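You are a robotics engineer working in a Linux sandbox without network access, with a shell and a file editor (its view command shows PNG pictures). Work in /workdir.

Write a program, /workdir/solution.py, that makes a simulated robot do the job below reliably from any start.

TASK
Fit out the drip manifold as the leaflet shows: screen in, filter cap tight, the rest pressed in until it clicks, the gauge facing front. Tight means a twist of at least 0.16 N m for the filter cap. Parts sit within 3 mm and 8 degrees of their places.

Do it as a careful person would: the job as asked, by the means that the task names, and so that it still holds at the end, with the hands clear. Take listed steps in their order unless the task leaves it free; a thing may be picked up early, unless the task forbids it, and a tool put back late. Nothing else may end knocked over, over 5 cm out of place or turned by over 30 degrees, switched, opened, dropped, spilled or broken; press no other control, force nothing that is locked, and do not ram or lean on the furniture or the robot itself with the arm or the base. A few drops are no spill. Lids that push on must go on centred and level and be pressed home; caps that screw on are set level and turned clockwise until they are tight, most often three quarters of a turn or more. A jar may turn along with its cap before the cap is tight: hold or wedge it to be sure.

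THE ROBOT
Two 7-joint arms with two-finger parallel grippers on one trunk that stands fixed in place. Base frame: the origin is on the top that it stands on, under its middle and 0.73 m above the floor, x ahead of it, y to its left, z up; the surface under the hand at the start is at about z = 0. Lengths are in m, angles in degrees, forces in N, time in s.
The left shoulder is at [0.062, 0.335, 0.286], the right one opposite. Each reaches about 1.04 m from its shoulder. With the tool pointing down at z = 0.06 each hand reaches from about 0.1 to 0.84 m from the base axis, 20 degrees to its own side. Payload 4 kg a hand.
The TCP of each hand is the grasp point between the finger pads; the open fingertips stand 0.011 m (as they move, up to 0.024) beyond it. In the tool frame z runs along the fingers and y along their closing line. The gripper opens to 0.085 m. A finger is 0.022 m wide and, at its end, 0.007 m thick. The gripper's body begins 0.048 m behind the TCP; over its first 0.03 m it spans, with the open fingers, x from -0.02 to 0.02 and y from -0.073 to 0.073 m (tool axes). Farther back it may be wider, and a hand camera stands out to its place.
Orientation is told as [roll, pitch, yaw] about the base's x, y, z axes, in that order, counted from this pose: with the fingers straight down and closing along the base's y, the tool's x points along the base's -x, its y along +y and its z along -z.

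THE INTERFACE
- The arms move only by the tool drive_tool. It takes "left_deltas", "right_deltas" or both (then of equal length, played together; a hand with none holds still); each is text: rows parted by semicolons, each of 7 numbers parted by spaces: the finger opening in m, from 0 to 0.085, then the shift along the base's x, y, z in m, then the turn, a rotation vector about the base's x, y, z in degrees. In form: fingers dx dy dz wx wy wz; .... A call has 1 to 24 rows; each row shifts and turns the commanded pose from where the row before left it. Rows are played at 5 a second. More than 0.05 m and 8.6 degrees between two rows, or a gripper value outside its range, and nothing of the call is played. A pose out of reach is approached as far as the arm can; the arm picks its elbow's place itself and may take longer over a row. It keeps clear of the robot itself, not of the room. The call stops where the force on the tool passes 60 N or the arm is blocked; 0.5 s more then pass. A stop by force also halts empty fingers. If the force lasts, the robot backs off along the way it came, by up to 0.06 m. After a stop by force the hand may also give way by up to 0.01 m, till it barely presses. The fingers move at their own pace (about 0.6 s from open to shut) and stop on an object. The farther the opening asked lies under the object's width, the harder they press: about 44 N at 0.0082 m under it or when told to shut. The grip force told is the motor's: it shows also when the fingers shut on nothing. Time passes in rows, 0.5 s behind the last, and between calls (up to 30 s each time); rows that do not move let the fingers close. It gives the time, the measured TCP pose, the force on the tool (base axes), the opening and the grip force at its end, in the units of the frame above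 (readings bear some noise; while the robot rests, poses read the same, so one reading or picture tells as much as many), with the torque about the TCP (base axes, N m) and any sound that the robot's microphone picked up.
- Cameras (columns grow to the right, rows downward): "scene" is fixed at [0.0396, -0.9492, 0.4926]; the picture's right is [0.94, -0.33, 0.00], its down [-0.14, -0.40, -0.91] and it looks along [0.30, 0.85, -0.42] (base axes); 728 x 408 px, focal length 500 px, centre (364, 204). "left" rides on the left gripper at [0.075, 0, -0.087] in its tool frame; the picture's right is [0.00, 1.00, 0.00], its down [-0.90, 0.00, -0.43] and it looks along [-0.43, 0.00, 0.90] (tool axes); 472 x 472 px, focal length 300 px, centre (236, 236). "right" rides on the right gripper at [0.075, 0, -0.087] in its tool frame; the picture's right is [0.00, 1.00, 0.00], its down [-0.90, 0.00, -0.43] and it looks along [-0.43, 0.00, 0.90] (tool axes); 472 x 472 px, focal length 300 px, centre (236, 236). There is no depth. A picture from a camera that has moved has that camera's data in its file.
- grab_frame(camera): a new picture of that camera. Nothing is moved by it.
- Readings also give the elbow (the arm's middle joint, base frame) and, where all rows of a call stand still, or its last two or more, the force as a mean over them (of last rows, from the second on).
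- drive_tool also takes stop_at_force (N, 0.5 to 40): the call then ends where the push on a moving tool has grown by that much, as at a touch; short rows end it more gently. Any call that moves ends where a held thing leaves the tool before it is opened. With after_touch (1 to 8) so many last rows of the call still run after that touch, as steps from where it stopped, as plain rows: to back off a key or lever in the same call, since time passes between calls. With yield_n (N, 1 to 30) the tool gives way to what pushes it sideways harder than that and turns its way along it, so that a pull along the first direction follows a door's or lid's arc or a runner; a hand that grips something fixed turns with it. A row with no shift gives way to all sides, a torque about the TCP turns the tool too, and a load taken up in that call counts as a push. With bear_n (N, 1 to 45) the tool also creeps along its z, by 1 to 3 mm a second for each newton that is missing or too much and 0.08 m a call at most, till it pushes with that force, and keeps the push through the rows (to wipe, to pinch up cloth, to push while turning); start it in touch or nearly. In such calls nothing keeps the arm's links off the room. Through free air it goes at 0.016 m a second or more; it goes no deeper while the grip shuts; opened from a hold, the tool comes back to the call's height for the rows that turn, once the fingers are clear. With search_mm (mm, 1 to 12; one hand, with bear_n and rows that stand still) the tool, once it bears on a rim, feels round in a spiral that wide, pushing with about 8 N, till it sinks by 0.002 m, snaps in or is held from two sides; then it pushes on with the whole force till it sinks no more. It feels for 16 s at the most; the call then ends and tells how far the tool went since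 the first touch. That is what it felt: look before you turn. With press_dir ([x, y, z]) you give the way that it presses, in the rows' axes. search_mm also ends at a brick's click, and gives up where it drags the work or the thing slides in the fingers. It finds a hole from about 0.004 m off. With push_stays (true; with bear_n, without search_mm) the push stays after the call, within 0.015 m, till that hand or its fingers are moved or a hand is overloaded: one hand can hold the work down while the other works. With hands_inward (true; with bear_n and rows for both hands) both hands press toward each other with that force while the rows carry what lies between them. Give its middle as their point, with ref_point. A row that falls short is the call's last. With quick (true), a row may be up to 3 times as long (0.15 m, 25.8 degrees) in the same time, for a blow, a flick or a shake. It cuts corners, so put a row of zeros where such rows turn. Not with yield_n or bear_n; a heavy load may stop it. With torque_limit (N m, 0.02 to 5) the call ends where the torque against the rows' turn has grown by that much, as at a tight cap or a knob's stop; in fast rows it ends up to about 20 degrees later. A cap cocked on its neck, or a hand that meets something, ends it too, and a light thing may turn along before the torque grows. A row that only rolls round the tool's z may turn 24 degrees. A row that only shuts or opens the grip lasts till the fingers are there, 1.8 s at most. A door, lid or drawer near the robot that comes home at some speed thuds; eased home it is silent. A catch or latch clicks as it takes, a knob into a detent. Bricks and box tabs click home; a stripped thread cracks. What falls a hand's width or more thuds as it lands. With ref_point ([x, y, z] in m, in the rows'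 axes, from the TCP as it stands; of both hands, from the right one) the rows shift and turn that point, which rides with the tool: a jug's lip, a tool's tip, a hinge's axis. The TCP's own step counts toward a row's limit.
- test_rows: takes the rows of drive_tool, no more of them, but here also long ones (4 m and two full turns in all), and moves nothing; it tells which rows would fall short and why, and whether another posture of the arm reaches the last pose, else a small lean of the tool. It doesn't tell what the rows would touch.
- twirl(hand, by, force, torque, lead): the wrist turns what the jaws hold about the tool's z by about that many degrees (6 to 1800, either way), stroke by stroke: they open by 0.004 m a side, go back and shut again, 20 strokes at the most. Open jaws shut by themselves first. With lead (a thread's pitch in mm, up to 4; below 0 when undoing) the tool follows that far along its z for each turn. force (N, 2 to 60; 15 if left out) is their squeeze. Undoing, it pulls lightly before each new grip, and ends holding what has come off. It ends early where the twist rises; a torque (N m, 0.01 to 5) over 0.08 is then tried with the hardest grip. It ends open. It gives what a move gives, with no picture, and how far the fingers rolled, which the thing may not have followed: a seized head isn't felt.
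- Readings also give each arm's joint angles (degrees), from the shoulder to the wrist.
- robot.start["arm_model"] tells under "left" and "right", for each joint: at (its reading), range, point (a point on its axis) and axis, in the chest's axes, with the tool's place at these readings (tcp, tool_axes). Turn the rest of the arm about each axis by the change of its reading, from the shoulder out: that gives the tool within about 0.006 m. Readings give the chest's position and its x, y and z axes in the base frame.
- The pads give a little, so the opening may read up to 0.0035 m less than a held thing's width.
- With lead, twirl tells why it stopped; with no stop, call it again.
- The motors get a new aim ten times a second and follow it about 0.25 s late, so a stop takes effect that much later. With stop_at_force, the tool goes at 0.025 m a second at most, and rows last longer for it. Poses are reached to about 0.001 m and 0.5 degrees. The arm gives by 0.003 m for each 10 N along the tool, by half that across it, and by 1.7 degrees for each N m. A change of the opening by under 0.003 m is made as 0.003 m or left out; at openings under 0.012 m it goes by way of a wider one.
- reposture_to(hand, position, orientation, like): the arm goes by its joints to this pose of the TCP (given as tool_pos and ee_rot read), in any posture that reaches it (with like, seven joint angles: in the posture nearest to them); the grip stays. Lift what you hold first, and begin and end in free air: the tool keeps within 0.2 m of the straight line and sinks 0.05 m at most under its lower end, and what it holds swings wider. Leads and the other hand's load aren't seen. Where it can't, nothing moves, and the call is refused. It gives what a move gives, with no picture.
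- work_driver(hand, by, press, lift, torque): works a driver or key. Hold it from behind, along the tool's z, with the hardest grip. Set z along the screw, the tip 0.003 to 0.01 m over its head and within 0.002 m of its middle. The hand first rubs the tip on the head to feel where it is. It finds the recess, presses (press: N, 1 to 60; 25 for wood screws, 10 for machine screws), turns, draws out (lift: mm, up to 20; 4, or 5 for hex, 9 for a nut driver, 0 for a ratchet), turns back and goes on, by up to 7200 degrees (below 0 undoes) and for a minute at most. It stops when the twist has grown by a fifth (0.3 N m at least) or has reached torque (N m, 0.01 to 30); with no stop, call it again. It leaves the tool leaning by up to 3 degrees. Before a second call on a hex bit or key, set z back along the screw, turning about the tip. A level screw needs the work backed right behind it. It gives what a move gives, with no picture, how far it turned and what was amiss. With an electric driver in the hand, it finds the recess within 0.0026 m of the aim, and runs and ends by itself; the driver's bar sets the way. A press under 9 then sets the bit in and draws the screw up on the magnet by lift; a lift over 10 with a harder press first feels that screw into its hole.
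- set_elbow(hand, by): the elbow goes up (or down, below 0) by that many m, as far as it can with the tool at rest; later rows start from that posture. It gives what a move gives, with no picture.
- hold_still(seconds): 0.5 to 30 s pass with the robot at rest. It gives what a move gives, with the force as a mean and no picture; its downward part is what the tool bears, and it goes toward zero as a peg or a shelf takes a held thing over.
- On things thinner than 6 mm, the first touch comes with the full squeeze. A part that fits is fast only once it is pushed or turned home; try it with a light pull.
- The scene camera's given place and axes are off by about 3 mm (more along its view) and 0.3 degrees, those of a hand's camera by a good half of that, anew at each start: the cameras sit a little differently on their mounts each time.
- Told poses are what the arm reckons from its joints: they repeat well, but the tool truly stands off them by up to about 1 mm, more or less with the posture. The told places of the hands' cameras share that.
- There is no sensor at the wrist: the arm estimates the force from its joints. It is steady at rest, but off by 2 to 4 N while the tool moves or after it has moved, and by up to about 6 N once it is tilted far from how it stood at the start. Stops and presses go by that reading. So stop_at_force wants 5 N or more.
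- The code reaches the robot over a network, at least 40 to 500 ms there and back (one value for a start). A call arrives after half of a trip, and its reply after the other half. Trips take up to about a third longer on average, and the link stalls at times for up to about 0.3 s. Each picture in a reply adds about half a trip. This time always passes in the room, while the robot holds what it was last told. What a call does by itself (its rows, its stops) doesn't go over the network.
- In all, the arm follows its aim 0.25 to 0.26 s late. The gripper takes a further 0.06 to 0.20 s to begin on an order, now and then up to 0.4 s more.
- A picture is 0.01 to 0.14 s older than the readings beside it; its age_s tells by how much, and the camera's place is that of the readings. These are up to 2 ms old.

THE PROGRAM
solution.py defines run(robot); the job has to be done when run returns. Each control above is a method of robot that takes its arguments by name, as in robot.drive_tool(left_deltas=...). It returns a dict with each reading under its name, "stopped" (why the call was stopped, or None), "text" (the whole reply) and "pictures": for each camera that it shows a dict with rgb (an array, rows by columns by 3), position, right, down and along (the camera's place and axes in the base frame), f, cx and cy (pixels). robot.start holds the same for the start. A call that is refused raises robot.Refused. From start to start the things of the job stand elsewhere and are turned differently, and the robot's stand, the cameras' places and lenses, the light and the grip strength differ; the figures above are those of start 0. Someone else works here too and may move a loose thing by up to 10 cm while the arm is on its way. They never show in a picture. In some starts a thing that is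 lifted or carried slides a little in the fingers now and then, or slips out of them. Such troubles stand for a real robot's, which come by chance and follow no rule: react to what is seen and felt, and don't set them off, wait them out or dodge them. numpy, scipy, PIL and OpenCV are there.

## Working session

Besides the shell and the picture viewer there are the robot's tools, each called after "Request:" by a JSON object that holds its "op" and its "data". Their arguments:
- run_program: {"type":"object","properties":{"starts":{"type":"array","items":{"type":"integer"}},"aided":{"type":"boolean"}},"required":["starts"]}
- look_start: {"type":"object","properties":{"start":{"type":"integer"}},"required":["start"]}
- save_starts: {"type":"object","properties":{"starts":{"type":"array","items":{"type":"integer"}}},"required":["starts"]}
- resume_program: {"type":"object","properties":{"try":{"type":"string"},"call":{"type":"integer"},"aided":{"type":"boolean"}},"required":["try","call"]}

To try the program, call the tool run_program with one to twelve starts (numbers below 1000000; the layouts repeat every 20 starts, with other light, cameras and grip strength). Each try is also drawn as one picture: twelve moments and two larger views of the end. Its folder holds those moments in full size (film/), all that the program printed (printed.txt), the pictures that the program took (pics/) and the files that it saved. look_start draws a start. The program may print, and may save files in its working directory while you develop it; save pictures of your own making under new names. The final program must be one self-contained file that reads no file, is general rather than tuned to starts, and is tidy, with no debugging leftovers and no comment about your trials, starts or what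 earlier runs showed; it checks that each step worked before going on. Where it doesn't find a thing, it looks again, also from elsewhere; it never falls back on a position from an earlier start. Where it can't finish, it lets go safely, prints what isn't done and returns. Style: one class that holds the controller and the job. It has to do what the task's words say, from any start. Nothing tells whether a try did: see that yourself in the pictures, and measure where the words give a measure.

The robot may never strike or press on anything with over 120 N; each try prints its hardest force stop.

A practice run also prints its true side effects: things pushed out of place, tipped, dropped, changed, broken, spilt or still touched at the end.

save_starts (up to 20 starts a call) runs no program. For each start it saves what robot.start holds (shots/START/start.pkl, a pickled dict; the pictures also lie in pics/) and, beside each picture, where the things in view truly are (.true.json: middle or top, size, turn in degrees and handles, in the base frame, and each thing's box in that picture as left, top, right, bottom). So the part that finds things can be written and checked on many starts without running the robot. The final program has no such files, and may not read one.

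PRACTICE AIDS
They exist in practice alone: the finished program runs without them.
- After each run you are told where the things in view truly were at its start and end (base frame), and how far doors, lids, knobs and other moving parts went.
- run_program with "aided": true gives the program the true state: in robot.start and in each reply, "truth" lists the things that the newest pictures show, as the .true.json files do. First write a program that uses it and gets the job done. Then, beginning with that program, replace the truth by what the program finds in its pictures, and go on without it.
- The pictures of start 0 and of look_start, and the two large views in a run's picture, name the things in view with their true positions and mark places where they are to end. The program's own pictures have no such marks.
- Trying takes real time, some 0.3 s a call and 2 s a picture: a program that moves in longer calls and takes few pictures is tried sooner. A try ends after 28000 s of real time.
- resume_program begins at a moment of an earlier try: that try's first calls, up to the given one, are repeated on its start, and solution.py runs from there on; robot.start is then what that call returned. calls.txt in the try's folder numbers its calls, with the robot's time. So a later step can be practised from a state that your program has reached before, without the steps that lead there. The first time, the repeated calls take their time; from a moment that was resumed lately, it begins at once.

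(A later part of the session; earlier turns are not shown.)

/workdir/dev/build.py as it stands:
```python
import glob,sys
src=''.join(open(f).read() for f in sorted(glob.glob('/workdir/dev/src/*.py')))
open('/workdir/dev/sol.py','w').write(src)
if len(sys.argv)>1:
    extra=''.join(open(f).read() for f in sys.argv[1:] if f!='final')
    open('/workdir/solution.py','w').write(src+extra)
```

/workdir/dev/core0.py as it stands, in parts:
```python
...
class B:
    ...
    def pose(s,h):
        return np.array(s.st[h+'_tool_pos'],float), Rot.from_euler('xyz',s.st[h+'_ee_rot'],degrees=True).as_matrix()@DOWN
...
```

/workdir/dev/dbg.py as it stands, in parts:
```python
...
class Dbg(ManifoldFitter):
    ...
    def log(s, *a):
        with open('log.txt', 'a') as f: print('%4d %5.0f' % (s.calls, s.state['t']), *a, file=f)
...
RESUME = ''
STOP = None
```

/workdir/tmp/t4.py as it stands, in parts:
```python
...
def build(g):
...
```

Request:
{"op": "run_program", "data": {"starts": [16,8], "aided": true}}

```text
start 16: the program ran to its end; ended at 1214 s after 645 calls; force stops 0; side effects: none; picture: runs/014_start16/film.png
truly, at the start (base frame, m): drip manifold middle [0.325, 0.08, 0.043], turned -90.0 degrees; filter screen middle [0.395, 0.43, 0.04], turned -90.0 degrees; filter cap middle [0.285, 0.43, 0.025], turned -90.0 degrees; valve handle middle [0.215, 0.36, 0.017], turned -156.0 degrees; pressure gauge middle [0.395, 0.34, 0.045], turned -90.0 degrees; blue dripper middle [0.445, -0.232, 0.019], turned 56.0 degrees; green dripper middle [0.231, 0.01, 0.019], turned -11.0 degrees; black stopper middle [0.382, -0.329, 0.017], turned -15.0 degrees; yellow dripper middle [0.308, -0.257, 0.019], turned -20.0 degrees; yellow dripper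 middle [0.327, -0.312, 0.019], turned -26.0 degrees; blue dripper middle [0.275, -0.316, 0.03], turned -90.0 degrees; green dripper middle [0.479, -0.164, 0.019], turned 175.0 degrees; black stopper middle [0.24, -0.329, 0.017], turned -51.0 degrees; manifold leaflet middle [0.648, 0.08, 0.138], turned -90.0 degrees; manifold work board middle [0.375, 0.08, 0.012], turned -90.0 degrees; blue cloth middle [0.289, -0.439, 0.017], its own corners [[0.275, -0.434, 0.001], [0.342, -0.455, 0.001], [0.406, -0.406, 0.001], [0.214, -0.384, 0.001]], 28% lying open
truly, at the end (base frame, m): drip manifold middle [0.325, 0.08, 0.043], turned -90.0 degrees; filter cap middle [0.325, 0.158, 0.083], turned -149.0 degrees; valve handle middle [0.377, 0.437, 0.017], turned 120.0 degrees; pressure gauge middle [0.325, 0.092, 0.088], turned -90.0 degrees; blue dripper middle [0.29, 0.018, 0.074], turned -120.0 degrees; green dripper middle [0.36, -0.058, 0.074], turned -75.0 degrees; black stopper middle [0.36, -0.096, 0.07], turned -44.0 degrees; yellow dripper middle [0.36, 0.018, 0.074], turned 136.0 degrees; yellow dripper middle [0.29, -0.096, 0.074], turned 0.0 degrees; blue dripper middle [0.36, -0.02, 0.074], turned 12.0 degrees; green dripper middle [0.29, -0.02, 0.074], turned -120.0 degrees; black stopper middle [0.29, -0.058, 0.07], turned 136.0 degrees; manifold work board middle [0.375, 0.08, 0.012], turned -90.0 degrees; blue cloth middle [0.289, -0.439, 0.017], its own corners [[0.275, -0.434, 0.001], [0.342, -0.455, 0.001], [0.406, -0.406, 0.001], [0.214, -0.384, 0.001]], 28% lying open; manifold leaflet middle [0.659, 0.08, 0.138], turned -89.0 degrees
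Setback: there is no clear way.
Setback: there is no clear way.
Setback: there is no clear way.
Setback: there is no clear way.
Setback: there is no clear way.
Setback: there is no clear way.
Setback: there is no clear way.
Setback: there is no clear way.
Setback: there is no clear way.
Setback: the stopper did not go in.
Setback: the stopper did not go in.
Setback: the stopper does not stand in its seat.
Setback: the stopper does not stand in its seat.
Not done: handle at (-140, 0)

start 8: the program ran to its end; ended at 1201 s after 646 calls; force stops 0; side effects: none; picture: runs/014_start8/film.png
truly, at the start (base frame, m): drip manifold middle [0.325, -0.02, 0.043], turned -90.0 degrees; filter screen middle [0.395, 0.33, 0.04], turned -90.0 degrees; filter cap middle [0.297, 0.341, 0.025], turned -2.0 degrees; valve handle middle [0.214, 0.287, 0.017], turned -53.0 degrees; pressure gauge middle [0.395, 0.24, 0.045], turned -90.0 degrees; blue dripper middle [0.32, -0.381, 0.019], turned -43.0 degrees; green dripper middle [0.178, -0.167, 0.01], turned 41.0 degrees; black stopper middle [0.457, -0.241, 0.017], turned 77.0 degrees; yellow dripper middle [0.275, -0.369, 0.03], turned -90.0 degrees; yellow dripper middle [0.419, -0.229, 0.019], turned -16.0 degrees; blue dripper middle [0.275, -0.416, 0.03], turned -90.0 degrees; green dripper middle [0.414, -0.361, 0.019], turned 47.0 degrees; black stopper middle [0.231, -0.118, 0.017], turned -60.0 degrees; manifold leaflet middle [0.648, -0.02, 0.138], turned -90.0 degrees; manifold work board middle [0.375, -0.02, 0.012], turned -90.0 degrees; blue cloth middle [0.289, -0.539, 0.017], its own corners [[0.275, -0.534, 0.001], [0.342, -0.555, 0.001], [0.406, -0.506, 0.001], [0.214, -0.484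, 0.001]], 28% lying open
truly, at the end (base frame, m): drip manifold middle [0.325, -0.02, 0.043], turned -90.0 degrees; filter cap middle [0.325, 0.058, 0.083], turned 30.0 degrees; valve handle middle [0.473, 0.158, 0.019], turned -152.0 degrees; pressure gauge middle [0.325, -0.008, 0.088], turned -90.0 degrees; blue dripper middle [0.29, -0.082, 0.074], turned 60.0 degrees; green dripper middle [0.36, -0.158, 0.074], turned 13.0 degrees; black stopper middle [0.36, -0.196, 0.07], turned -15.0 degrees; yellow dripper middle [0.36, -0.082, 0.074], turned 89.0 degrees; yellow dripper middle [0.473, -0.124, 0.018], turned -3.0 degrees; blue dripper middle [0.36, -0.12, 0.074], turned 88.0 degrees; green dripper middle [0.29, -0.12, 0.074], turned -61.0 degrees; black stopper middle [0.326, -0.107, 0.026], turned -43.0 degrees; manifold work board middle [0.375, -0.02, 0.012], turned -90.0 degrees; manifold leaflet middle [0.648, -0.02, 0.138], turned -90.0 degrees; blue cloth middle [0.289, -0.539, 0.017], its own corners [[0.275, -0.534, 0.001], [0.342, -0.555, 0.001], [0.406, -0.506, 0.001], [0.214, -0.484, 0.001]], 28% lying open
Setback: the cap is no longer where it was.
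Setback: the handle did not go in.
Setback: the handle is no longer where it was.
Setback: the handle is no longer where it was.
Setback: the handle is no longer where it was.
Setback: the handle is no longer where it was.
Setback: the handle is no longer where it was.
Setback: the handle is no longer where it was.
Setback: the handle is no longer where it was.
Setback: there is no clear way.
Setback: the stopper does not stand in its seat.
Setback: the stopper cannot be grasped where it is.
Setback: the stopper cannot be grasped where it is.
Setback: the stopper cannot be grasped where it is.
Setback: the stopper cannot be grasped where it is.
Setback: the stopper cannot be grasped where it is.
Setback: the stopper cannot be grasped where it is.
Setback: the stopper cannot be grasped where it is.
Setback: the fingers met something beside the yellow.
Setback: the manifold is not where it was.
Setback: the manifold is not where it was.
Setback: the manifold is not where it was.
Setback: the manifold is not where it was.
Setback: the manifold is not where it was.
Setback: the manifold is not where it was.
Setback: the manifold is not where it was.
Setback: the manifold is not where it was.
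Not done: handle at (-140, 0), stopper at (138, -35), yellow at (176, -35)
```

```bash
cd /workdir
grep -v "note\|stands" runs/014_start16/log.txt | sed "s/stopped in row \([0-9]*\) ([a-z]* hand): the force on the tool changed by as much as asked[^']*/TOUCH/; s/; the commanded pose is now the measured one//" | cut -c1-250 | awk 'NR<=75'
```

```text
   2     5       set_e r {'by': 0.3} p [ 424.3 -177.8  329.6] F [0.0, -0.6, 0.6] w 85.2 g 0 ['right hand out of reach, approached as far as the arm can: row 1']
  23    41 board [375.3  81.2] man [325.1  80.1   0.1] [ -0.1   0.  -90. ] {'left': array([-0.4, -0.8,  1.7, -0.1, -0.1,  0.1]), 'right': array([ 0.5,  1.1,  0.1, -0.1, -0. ,  0.1])}
  23    41 STEP screen (-78, 0)
  26    52       set_e l {'by': 0.3} p [396.3 411.  184. ] F [0.1, 0.1, -0.7] w 85.2 g 0 ['left hand out of reach, approached as far as the arm can: row 1']
  30    55   plan screen [395.  429.6  40. ] axis [-0. -0. 10.] t0.88 e0.87 TRUE-est [-0.   0.4 -0. ] tilt 0 | left cost 0.1 w 30  lean 0 0 seats 0.4s
  34    64       drive l {'stop_at_force': 9} p [395.2 429.   83.4] F [-2.1, -0.6, 0.4] w 42.8 g 0 []
  36    66   v13 picked w 29.3 g 20 moved [ 0.3 -0.5  0.9] q [  4.  24.  27. 122. -18.  38.  20.]
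  38    70   v14 line inhand [0.  0.1 0.4] [-0.   0.  -0.1] TRUE-est [-0.5 -0.1 -0.3] tilt 1 target [325.2 157.9 102.4] corr [-0.  -0.1 -0.2] q [ 43.  13.  13. 123.  -4.  44. -13.]
  40    75       drive l {'stop_at_force': 6} p [325.7 157.2 145. ] F [0.1, -0.6, 1.0] w 29.3 g 20 []
  41    79       drive l {'stop_at_force': 7} p [326.1 157.1 103.2] F [-1.1, -0.3, 4.7] w 29.3 g 20 []
  44    82 STEP cap (-78, 0)
  49    89   plan cap [286.  429.1  24.7] axis [ 0.  0. 10.] t0.79 e0.87 TRUE-est [-1.   0.9  0.3] tilt 0 | left cost 1.4 w 52  lean 15 15 [395.6 439.9  42.6] 1.2s
  53    98       drive l {'stop_at_force': 9} p [287.3 429.2  42.5] F [-0.9, 1.0, -0.4] w 65.3 g 0 []
  55   102   v18 picked w 52.0 g 20 moved [0.2 1.2 0.4] q [ -0.  29.  24. 129.  -9.  39.  30.]
  57   107       drive l {'stop_at_force': 7} p [395.7 440.5  43.1] F [0.3, -0.2, 2.7] w 52.0 g 20 []
  63   114   plan cap [395.4 442.2  24.8] axis [-0.  0. 10.] t0.77 e0.92 TRUE-est [-0.4  0.8  0.2] tilt 0 | left cost 0.0 w 52  lean 0 0 seats 0.3s
  67   123       drive l {'stop_at_force': 9} p [395.4 442.4  39.8] F [-0.2, 0.9, -1.1] w 65.3 g 0 []
  69   126   v21 picked w 50.4 g 19 moved [-0.1  0.3 -0.3] q [ -9.  29.  12. 123. -11.  29.  58.]
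  71   128   v22 line inhand [-0.6  0.4  1. ] [-0.1 -0.1 -0.2] TRUE-est [0.3 0.6 1.8] tilt 1 target [325.5 157.5  99.4] corr [ 0.3 -0.6  0.8] q [ 43.  19.  13. 127.  -8.  35.  -9.]
  73   132       drive l {'stop_at_force': 6} p [325.5 157.9 105.5] F [-1.1, -1.0, 0.6] w 50.4 g 19 ["stopped in row 9 (left hand): the force on the tool changed by as much as was asked; the commanded pose now lies on the row's line, as far along as 
  74   197       twirl l {'by': 1200, 'force': 20, 'torque': 0.27, 'lead': 3} p [325.  157.8  98.9] F [0.9, -0.3, 0.2] w 74.4 g 0 ['fingers rolled: 970.0', 'strokes: 6']
  75   222       twirl l {'by': 1200, 'force': 20, 'torque': 0.27, 'lead': 3} p [325.1 158.3  97.8] F [1.0, -0.1, 0.1] w 74.4 g 0 ['fingers rolled: 96.0', 'strokes: 3', 'stopped: the twist at the wrist rose to the torque asked for']
  77   224 STEP handle (-140, 0)
  78   228       set_e l {'by': 0.3} p [324.6 157.9 143.1] F [-1.4, -0.8, -0.5] w 74.4 g 0 ['left hand out of reach, approached as far as the arm can: row 1']
  82   233   plan handle [213.7 360.6  16.5] axis [-4.  9.  0.] t0.93 e0.82 TRUE-est [ 1.3 -0.6  0.5] tilt 90 | left cost 6.3 w 20  lean 25 25 [377.9 436.8  37.5] 1.1s
  83   237       set_e l {'by': 0.3} p [297.3 348.6  96.4] F [0.9, 1.6, 0.9] w 85.2 g 0 ['left hand out of reach, approached as far as the arm can: row 1']
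  87   244       drive l {'stop_at_force': 9} p [219.5 361.6  37.1] F [1.3, 0.5, 0.7] w 32.8 g 0 []
  89   247   v26 picked w 20.0 g 20 moved [ 1.1 -1.3 -0.2] q [  3.  32.  28. 135. -21.  44.  18.]
  91   252       drive l {'stop_at_force': 7} p [377.9 436.8  37.6] F [1.7, -0.2, 2.5] w 20.0 g 20 []
  97   259   plan handle [375.  441.8  16.4] axis [9. 5. 0.] t0.94 e0.85 TRUE-est [1.  0.2 0.6] tilt 90 | left cost 4.0 w 52  lean 45 45 [441.1 449.4  33.6] 1.2s
 101   270       drive l {'stop_at_force': 9} p [387.4 448.6  31.9] F [0.3, 2.8, 0.2] w 65.3 g 0 []
 103   272   v29 picked w 52.0 g 20 moved [-0.1 -0.3 -0.5] q [ -8.  60.  29.  81. -21.  92.  14.]
 103   272   travel failed there is no clear way to [441.1 449.4  48.6] gap [ 55.  104.5] q [ -8.  60.  29.  81. -21.  92.  14.] want [[50.0, 45.0, 135.0, -100.0, 45.0, -180.0], [50.0, 45.0, 135.0, 80.0, -45.0, 0.0]]
 103   272   SETBACK RuntimeError: there is no clear way
 106   277       drive l {'stop_at_force': 7} p [387.9 449.   32. ] F [0.0, 2.6, -2.3] w 52.0 g 20 []
 109   282       set_e l {'by': 0.3} p [387.8 448.7  77.2] F [-0.9, 3.2, -2.5] w 58.0 g 0 ['left hand out of reach, approached as far as the arm can: row 1']
 113   286   plan handle [375.4 441.9  16.4] axis [9. 5. 0.] t0.96 e0.93 TRUE-est [0.6 0.1 0.6] tilt 90 | left cost 4.0 w 52  lean 45 45 [441.1 449.4  33.6] 1.1s
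 117   296       drive l {'stop_at_force': 9} p [388.6 448.4  32.3] F [0.8, 3.6, -1.3] w 65.3 g 0 []
 119   298   v32 picked w 52.0 g 20 moved [ 0.7 -0.7 -0.6] q [-18.  58.  11.  80. -11.  89.   3.]
 119   298   travel failed there is no clear way to [441.1 449.4  48.6] gap [ 54.7 104.9] q [-18.  58.  11.  80. -11.  89.   3.] want [[50.0, 45.0, 135.0, -100.0, 45.0, -180.0], [50.0, 45.0, 135.0, 80.0, -45.0, 0.0]]
 119   298   SETBACK RuntimeError: there is no clear way
 122   303       drive l {'stop_at_force': 7} p [388.  448.7  32.9] F [0.7, 2.2, -1.7] w 52.0 g 20 []
 128   310   plan handle [374.9 440.8  16.4] axis [9. 5. 0.] t0.96 e0.92 TRUE-est [1.1 1.2 0.6] tilt 90 | left cost 4.0 w 52  lean 45 45 [441.1 449.4  33.6] 1.0s
 132   319       drive l {'stop_at_force': 9} p [387.1 447.3  33.3] F [1.3, 3.2, -1.5] w 65.3 g 0 []
 134   321   v35 picked w 52.0 g 20 moved [-0.5 -0.9  0.6] q [-19.  57.  10.  81. -10.  88.   2.]
 134   321   travel failed there is no clear way to [441.1 449.4  48.6] gap [ 56.1 104.7] q [-19.  57.  10.  81. -10.  88.   2.] want [[50.0, 45.0, 135.0, -100.0, 45.0, -180.0], [50.0, 45.0, 135.0, 80.0, -45.0, 0.0]]
 134   321   SETBACK RuntimeError: there is no clear way
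 137   326       drive l {'stop_at_force': 7} p [387.  447.1  33.2] F [0.6, 2.6, -1.0] w 52.0 g 20 []
 143   333   plan handle [375.5 440.   16.5] axis [ 9.  5. -0.] t0.96 e0.92 TRUE-est [0.5 1.  0.5] tilt 90 | left cost 4.0 w 52  lean 45 45 [441.1 449.4  33.6] 1.1s
 147   342       drive l {'stop_at_force': 9} p [388.2 447.6  33.1] F [0.2, 1.2, -1.3] w 65.3 g 0 []
 149   344   v38 picked w 52.0 g 20 moved [0.1 0.2 0.4] q [-19.  57.  10.  81. -10.  88.   2.]
 149   344   travel failed there is no clear way to [441.1 449.4  48.6] gap [ 55.4 104.8] q [-19.  57.  10.  81. -10.  88.   2.] want [[50.0, 45.0, 135.0, -100.0, 45.0, -180.0], [50.0, 45.0, 135.0, 80.0, -45.0, 0.0]]
 149   344   SETBACK RuntimeError: there is no clear way
 152   349       drive l {'stop_at_force': 7} p [387.9 447.2  33.2] F [-0.5, 3.4, 0.2] w 52.0 g 20 []
 158   356   plan handle [375.2 439.5  16.5] axis [9. 5. 0.] t0.95 e0.91 TRUE-est [0.8 0.5 0.5] tilt 90 | left cost 4.0 w 52  lean 45 45 [441.1 449.4  33.6] 1.1s
 162   366       drive l {'stop_at_force': 9} p [387.5 446.7  32.6] F [-0.1, 2.6, -1.4] w 65.3 g 0 []
 164   368   v41 picked w 52.0 g 20 moved [-0.4 -0.  -0.1] q [-19.  57.   9.  81. -10.  88.   1.]
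 164   368   travel failed there is no clear way to [441.1 449.4  48.6] gap [ 55.6 104.4] q [-19.  57.   9.  81. -10.  88.   1.] want [[50.0, 45.0, 135.0, -100.0, 45.0, -180.0], [50.0, 45.0, 135.0, 80.0, -45.0, 0.0]]
 164   368   SETBACK RuntimeError: there is no clear way
 167   373       drive l {'stop_at_force': 7} p [388.  447.1  33. ] F [0.2, 2.6, -0.9] w 52.0 g 19 []
 173   380   plan handle [375.4 439.7  16.5] axis [9. 5. 0.] t0.97 e0.93 TRUE-est [0.6 0.3 0.5] tilt 90 | left cost 4.0 w 52  lean 45 45 [441.1 449.4  33.6] 1.1s
 177   389       drive l {'stop_at_force': 9} p [388.6 446.6  33.6] F [0.2, 3.2, -0.4] w 65.3 g 0 []
 179   392   v44 picked w 52.0 g 20 moved [ 0.6 -0.4  0.8] q [-19.  57.   9.  81. -10.  88.   1.]
 179   392   travel failed there is no clear way to [441.1 449.4  48.6] gap [ 54.7 104.4] q [-19.  57.   9.  81. -10.  88.   1.] want [[50.0, 45.0, 135.0, -100.0, 45.0, -180.0], [50.0, 45.0, 135.0, 80.0, -45.0, 0.0]]
 179   392   SETBACK RuntimeError: there is no clear way
 182   397       drive l {'stop_at_force': 7} p [388.7 447.1  33.7] F [-0.4, 3.1, -1.1] w 52.0 g 20 []
 188   404   plan handle [376.2 439.3  16.4] axis [9. 5. 0.] t0.96 e0.90 TRUE-est [0.8 0.7 0.6] tilt 90 | left cost 4.0 w 52  lean 45 45 [441.1 449.4  33.6] 1.1s
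 192   413       drive l {'stop_at_force': 9} p [388.9 445.7  32.8] F [0.4, 3.3, -0.8] w 65.3 g 0 []
 194   415   v47 picked w 52.0 g 20 moved [ 0.2 -0.9  0. ] q [-19.  57.   8.  81.  -9.  88.   0.]
 194   415   travel failed there is no clear way to [441.1 449.4  48.6] gap [ 54.2 104.6] q [-19.  57.   8.  81.  -9.  88.   0.] want [[50.0, 45.0, 135.0, -100.0, 45.0, -180.0], [50.0, 45.0, 135.0, 80.0, -45.0, 0.0]]
 194   415   SETBACK RuntimeError: there is no clear way
 197   420       drive l {'stop_at_force': 7} p [389.2 446.3  32.9] F [1.7, 3.5, -1.2] w 52.0 g 20 []
 203   427   plan handle [376.7 438.9  16.4] axis [9. 5. 0.] t0.95 e0.94 TRUE-est [0.3 0.1 0.6] tilt 90 | left cost 4.0 w 52  lean 45 45 [441.1 449.4  33.6] 1.0s
 207   436       drive l {'stop_at_force': 9} p [389.3 444.7  32.8] F [-0.3, 3.2, -1.2] w 65.3 g 0 []
 209   439   v50 picked w 52.0 g 20 moved [ 0.1 -1.6  0.1] q [-19.  58.   8.  80. -10.  89.   0.]
```

```bash
cd /workdir; cat > dev/lg.sh <<'EOF'
#!/bin/bash
# lg.sh RUN FROMCALL TOCALL [extra grep -v]
awk -v a=${2:-0} -v b=${3:-99999} '$1>=a && $1<=b' /workdir/runs/$1/log.txt | grep -v "note\|set_e\|stop_at_force': 9.*\[\]$\|stop_at_force': 7.* g \(19\|20\) \[\]$" | grep -v "${4:-ZZZ}" | sed -E "s/\"?'?stopped in row ([0-9]+) \([a-z]* hand\): the force on the tool changed by as much as was asked[^]]*/TOUCH/; s/; the commanded pose[^]]*//; s/stop_at_force/saf/; s/ +/ /g; s/\[ /[/g; s/ q \[.*//; s/'//g; s/drive //" | cut -c1-200
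EOF
chmod +x dev/lg.sh; dev/lg.sh 014_start16 215 520 | head -90
```

```text
 218 451 plan handle [377.3 437.2 16.4] axis [9. 5. 0.] t0.96 e0.92 TRUE-est [0.7 0.8 0.6] tilt 90 | left cost 4.0 w 52 lean 45 45 [441.1 449.4 33.6] 1.1s
 224 463 v53 picked w 52.0 g 20 moved [-0.3 -0.2 -0.5]
 224 463 travel failed there is no clear way to [441.1 449.4 48.6] gap [54.1 104.7]
 224 463 SETBACK RuntimeError: there is no clear way
 229 470 STEP gauge (-12, 0)
 233 475 plan gauge [393.9 339.6 44.9] axis [0. -0. 10.] t0.84 e0.83 TRUE-est [1.1 0.4 0.1] tilt 0 | left cost 0.0 w 42 lean 0 0 seats 0.2s
 239 487 v56 picked w 42.0 g 41 moved [1. 0.4 0.4]
 241 490 v57 line inhand [-2.4 0.3 1.6] [0.5 0.4 0.1] TRUE-est [2.7 0.5 1.3] tilt 1 target [327.3 92.1 115.1] corr [2. 0.1 1.1]
 243 496 l {saf: 6} p [326.5 92.3 123.3] F [-0.4, -0.6, 0.8] w 42.0 g 41 [TOUCH]
 244 497 l {saf: 7} p [325.8 92.1 115.8] F [-2.9, 0.3, 4.9] w 42.0 g 40 []
 245 499 l {bear_n: 28.279999999999998} p [325.6 92. 113.8] F [-7.5, 5.8, 25.3] w 42.0 g 40 [heard: snap]
 248 503 v58 stands True TRUE-est [-0.2 -0. -0.1] tilt 0
 248 503 STEP yellow (62, 35)
 252 511 plan yellow [304.7 -234. 18.5] axis [-8. 5. 0.] t0.75 e0.91 TRUE-est [-0.7 0. -0.5] tilt 90 | left cost 5.3 w 24 skew lean 0 0 [455.5 -164.8 36. ] 0.8s
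 260 527 v61 picked w 22.7 g 41 moved [-0.1 0.3 -1.1]
 262 532 l {saf: 7} p [454.7 -164.5 35.3] F [0.3, -0.8, 0.7] w 22.7 g 41 []
 268 540 plan yellow [454.4 -158.9 18.5] axis [5. 9. 0.] t0.68 e0.93 TRUE-est [0.6 -0.1 -0.5] tilt 90 | left cost 1.2 w 19 lean 38 52 seats 0.3s
 275 552 v64 picked w 18.9 g 40 moved [-0.2 0.4 0. ]
 277 557 v65 line inhand [-1.3 0.4 1.4] [-0.2 -1.3 0.2] TRUE-est [1. 1.2 -1.1] tilt 1 target [377.4 27.7 85. ] corr [1.3 0.5 0.4]
 279 561 l {saf: 6} p [375.9 26.6 90.3] F [-3.0, 2.6, -0.8] w 18.9 g 41 []
 280 563 l {saf: 7} p [376.1 26.7 86.9] F [-0.6, 3.1, -0.5] w 18.9 g 41 [TOUCH]
 281 565 l {bear_n: 28.559999999999995} p [376.2 27.1 85. ] F [-4.7, 8.6, 30.1] w 18.9 g 41 [heard: snap]
 284 568 v66 stands True TRUE-est [-0.3 -0.1 -0.1] tilt 0
 284 568 STEP blue (100, 35)
 288 575 plan blue [274.8 -315.8 30.1] axis [-0. -0. 10.] t0.90 e0.92 TRUE-est [0.2 -0.2 -0.1] tilt 0 | left cost 0.2 w 19 lean 15 15 seats 0.3s
 295 587 v69 picked w 18.9 g 41 moved [0.2 -0.1 -1.1]
 297 591 v70 line inhand [0.1 0.1 -0.2] [-0. -0.9 0. ] TRUE-est [-0.2 -0.4 0.8] tilt 0 target [358.2 -18.9 95.1] corr [-0.2 -0.1 -0.6]
 299 596 l {saf: 6} p [358.2 -18.1 100.6] F [-0.9, -4.2, -0.9] w 18.9 g 41 []
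 300 598 l {saf: 7} p [358.3 -18.6 96.4] F [0.2, -2.1, 1.0] w 18.9 g 41 [TOUCH]
 301 600 l {bear_n: 28.629999999999995} p [357.7 -18.7 94.6] F [-7.3, 4.5, 30.1] w 18.9 g 41 [heard: snap]
 304 603 v71 stands True TRUE-est [-0.3 -0.1 -0.1] tilt 0
 304 603 STEP green (138, 35)
 308 608 plan green [210.6 36.2 18.5] axis [-9. 3. -0.] t0.70 e0.96 TRUE-est [0.4 -0.2 -0.5] tilt 91 | left cost 2.6 w 19 lean 0 0 [473.8 -41.4 35.2] 0.9s
 314 618 v74 picked w 18.9 g 19 moved [0. -0. -1.2]
 323 632 plan green [479.8 -43.4 18.5] axis [-5. -9. 0.] t0.60 e0.98 TRUE-est [0.2 0.4 -0.5] tilt 90 | left cost 1.5 w 19 lean 52 38 seats 0.3s
 329 643 v77 picked w 18.9 g 41 moved [-0.5 1.6 0.8]
 332 650 v78 line inhand [-2.8 -0.2 -0.4] [0.1 -0.8 -0.1] TRUE-est [-1.5 -0.3 -0.6] tilt 1 target [344.6 -67. 87.8] corr [-1.9 -1. -1.2]
 334 654 l {saf: 6} p [345.3 -66.4 91.6] F [1.4, -0.9, 1.6] w 18.9 g 41 []
 335 655 l {saf: 7} p [345.2 -66.6 89.3] F [1.1, 0.9, 6.1] w 18.9 g 41 []
 336 657 l {bear_n: 28.559999999999995} p [345.3 -66.7 88.2] F [-2.8, 4.7, 29.0] w 18.9 g 41 [heard: snap]
 339 661 v79 stands True TRUE-est [-0.3 -0.1 -0. ] tilt 0
 339 661 STEP stopper (176, 35)
 343 668 plan stopper [383.7 -330.2 17. ] axis [-4. -9. -0.] t0.89 e0.84 TRUE-est [0.3 0.2 0. ] tilt 90 | left cost 4.4 w 25 lean 25 25 [457.7 -254.5 37.5] 0.9s
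 349 680 v82 picked w 24.8 g 20 moved [0.5 -0.1 -0.3]
 359 697 plan stopper [455.9 -258.4 17. ] axis [-9. 5. 0.] t0.73 e1.00 TRUE-est [0.1 0.4 0. ] tilt 90 | left cost 1.8 w 16 lean 52 38 seats 0.3s
 365 708 v85 picked w 15.6 g 41 moved [-0.3 -0.8 -0.3]
 367 714 v86 line inhand [7.5 -0.3 -16.3] [0.2 -7.7 -0.1] TRUE-est [14.9 3.6 -7.8] tilt 1 target [360.4 -96.1 82.8] corr [16.7 4.3 -7.8]
 369 718 l {saf: 6} p [360.6 -95.9 89.7] F [-0.5, 0.1, 4.7] w 15.6 g 41 []
 370 719 l {saf: 7} p [360.4 -95.9 89.7] F [-0.2, -2.3, 0.7] w 15.6 g 40 [TOUCH]
 370 719 SETBACK RuntimeError: the stopper did not go in
 373 728 l {saf: 7} p [437.2 -248.8 34.5] F [0.1, -4.7, -2.0] w 15.6 g 41 []
 380 739 plan stopper [455.1 -259.3 17. ] axis [-9. 5. 0.] t0.82 e0.97 TRUE-est [-0.1 0.3 -0. ] tilt 90 | left cost 1.8 w 16 lean 52 38 seats 0.3s
 386 751 v89 picked w 15.6 g 40 moved [0.4 0.5 -0.8]
 388 756 v90 line inhand [7.8 -0. -16.4] [-0. -7.4 0. ] TRUE-est [15.6 3.6 -8.2] tilt 1 target [360.5 -96.1 82.9] corr [16.8 4.3 -7.6]
 390 760 l {saf: 6} p [359.9 -95.8 90. ] F [-0.5, -1.1, 4.3] w 15.6 g 40 []
 391 761 l {saf: 7} p [359.9 -95.6 89.9] F [1.1, -1.0, 1.0] w 15.6 g 40 [TOUCH]
 391 761 SETBACK RuntimeError: the stopper did not go in
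 394 770 l {saf: 7} p [438.2 -248.4 34. ] F [-1.4, -2.7, -0.6] w 15.6 g 41 []
 401 780 plan stopper [457.4 -259.8 17. ] axis [-9. 5. 0.] t0.82 e0.98 TRUE-est [0.6 -0.2 -0. ] tilt 90 | left cost 1.8 w 16 lean 52 38 seats 0.3s
 407 792 v93 picked w 15.2 g 41 moved [0.4 -0.7 0.3]
 409 797 v94 line inhand [4.9 0.1 -13.2] [0. -5.2 -0. ] TRUE-est [12. 2.9 -6.7] tilt 0 target [356. -97.5 83.9] corr [12.4 3. -6.6]
 411 800 l {saf: 6} p [356.2 -97.3 100. ] F [-1.8, -2.0, 0.1] w 15.6 g 41 [TOUCH]
 412 812 l {bear_n: 10, search_mm: 4} p [365.3 -94.7 78.5] F [-0.6, -2.7, 1.6] w 15.2 g 41 [the left tool went since the first touch: [0.0085, 0.0022, -0.0117], stopped in row 2 (left hand): it sank a
 413 813 l {bear_n: 28.77} p [367.1 -94.5 76.8] F [-2.8, 4.4, 30.5] w 15.2 g 41 []
 416 817 v95 stands False TRUE-est [34.7 7.9 -50.5] tilt 107
 418 819 v96 stands False TRUE-est [34.7 7.9 -50.5] tilt 107
 418 819 SETBACK RuntimeError: the stopper does not stand in its seat
 423 826 plan stopper [242.4 -330.2 17. ] axis [6. 8. 0.] t0.84 e0.96 TRUE-est [-0.4 0.2 -0. ] tilt 90 | left cost 3.9 w 16 lean 15 15 [456.6 -256.5 37. ] 1.0s
 429 837 v99 picked w 15.6 g 21 moved [0.4 0.8 -0.7]
 431 841 l {saf: 7} p [457. -256.6 36.8] F [0.2, 1.0, -1.0] w 15.6 g 21 []
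 437 849 plan stopper [454.5 -260.5 17. ] axis [5. 9. -0.] t0.81 e0.98 TRUE-est [0.5 0.5 0. ] tilt 90 | left cost 1.2 w 16 lean 52 38 seats 0.3s
 443 860 v102 picked w 15.2 g 40 moved [0.2 -0.5 0.5]
 445 865 v103 line inhand [4.3 0. -11.8] [0. -5.1 -0. ] TRUE-est [10.8 2.5 -6.3] tilt 1 target [354.6 -97.8 84.8] corr [11. 2.6 -5.7]
 447 869 l {saf: 6} p [355.6 -97.5 90.6] F [2.5, -2.0, 3.6] w 15.2 g 42 []
 448 870 l {saf: 7} p [355.6 -97.5 90.6] F [2.4, -2.7, 0.7] w 15.2 g 40 [TOUCH]
 449 872 l {bear_n: 28.209999999999997} p [355.5 -97.7 90.1] F [-1.1, 4.4, 28.0] w 15.6 g 41 []
 452 876 v104 stands False TRUE-est [34.7 7.9 -49.5] tilt 107
 454 878 v105 stands False TRUE-est [34.7 7.9 -49.5] tilt 107
 454 878 SETBACK RuntimeError: the stopper does not stand in its seat
 468 904 plan stopper [395.6 -89.1 20.2] axis [10. 2. -1.] t0.98 e0.62 TRUE-est [-0.6 1.1 -0.2] tilt 107 | right cost 3.4 w 16 lean 36 32 [475.3 67. 37.1] 0.8s
 472 911 r {} p [414.2 -86.4 66.6] F [2.0, 3.9, -1.7] w 28.9 g 0 [the right forearm leant on something, up to 5 N]
 473 914 r {saf: 9} p [414.6 -84.7 39.2] F [1.1, 3.7, -0.9] w 28.9 g 0 [the right forearm leant on something, up to 17 N]
 474 915 r {} p [414.5 -84.7 39.1] F [1.3, 3.8, -0.9] w 15.6 g 20 [the right forearm leant on something, up to 4 N]
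 475 916 v111 picked w 15.6 g 20 moved [3.5 1.7 -0.1]
 477 922 r {saf: 7} p [475.3 67.5 41.4] F [1.3, 0.9, 1.2] w 15.6 g 20 [TOUCH]
 483 932 plan stopper [475.9 80.3 17. ] axis [-0. -10. -0.] t0.91 e0.98 TRUE-est [0.1 0.7 -0. ] tilt 90 | right cost 1.3 w 16 lean 38 52 seats 0.3s
 489 943 v114 picked w 15.6 g 40 moved [-0.9 0.1 -0.1]
 491 948 v115 line inhand [0.5 0.1 -0.4] [-0.2 1.1 0.2] TRUE-est [-0.7 0. -0.1] tilt 1 target [378.7 -107.1 85.5] corr [1.4 -1.4 -0.1]
 493 952 r {saf: 6} p [378.2 -107. 89.8] F [1.2, 3.6, -0.3] w 15.6 g 39 []
 494 953 r {saf: 7} p [378. -106.6 86.9] F [0.4, 4.0, 4.8] w 15.6 g 39 []
```

```bash
cd /workdir; wc -l dev/src/*.py dev/dbg.py
```

```text
   97 dev/src/a_geometry.py
   92 dev/src/b_models.py
   67 dev/src/c_arm.py
  320 dev/src/d_vision.py
  106 dev/src/e_plan.py
  528 dev/src/f_job.py
   70 dev/dbg.py
 1280 total
```

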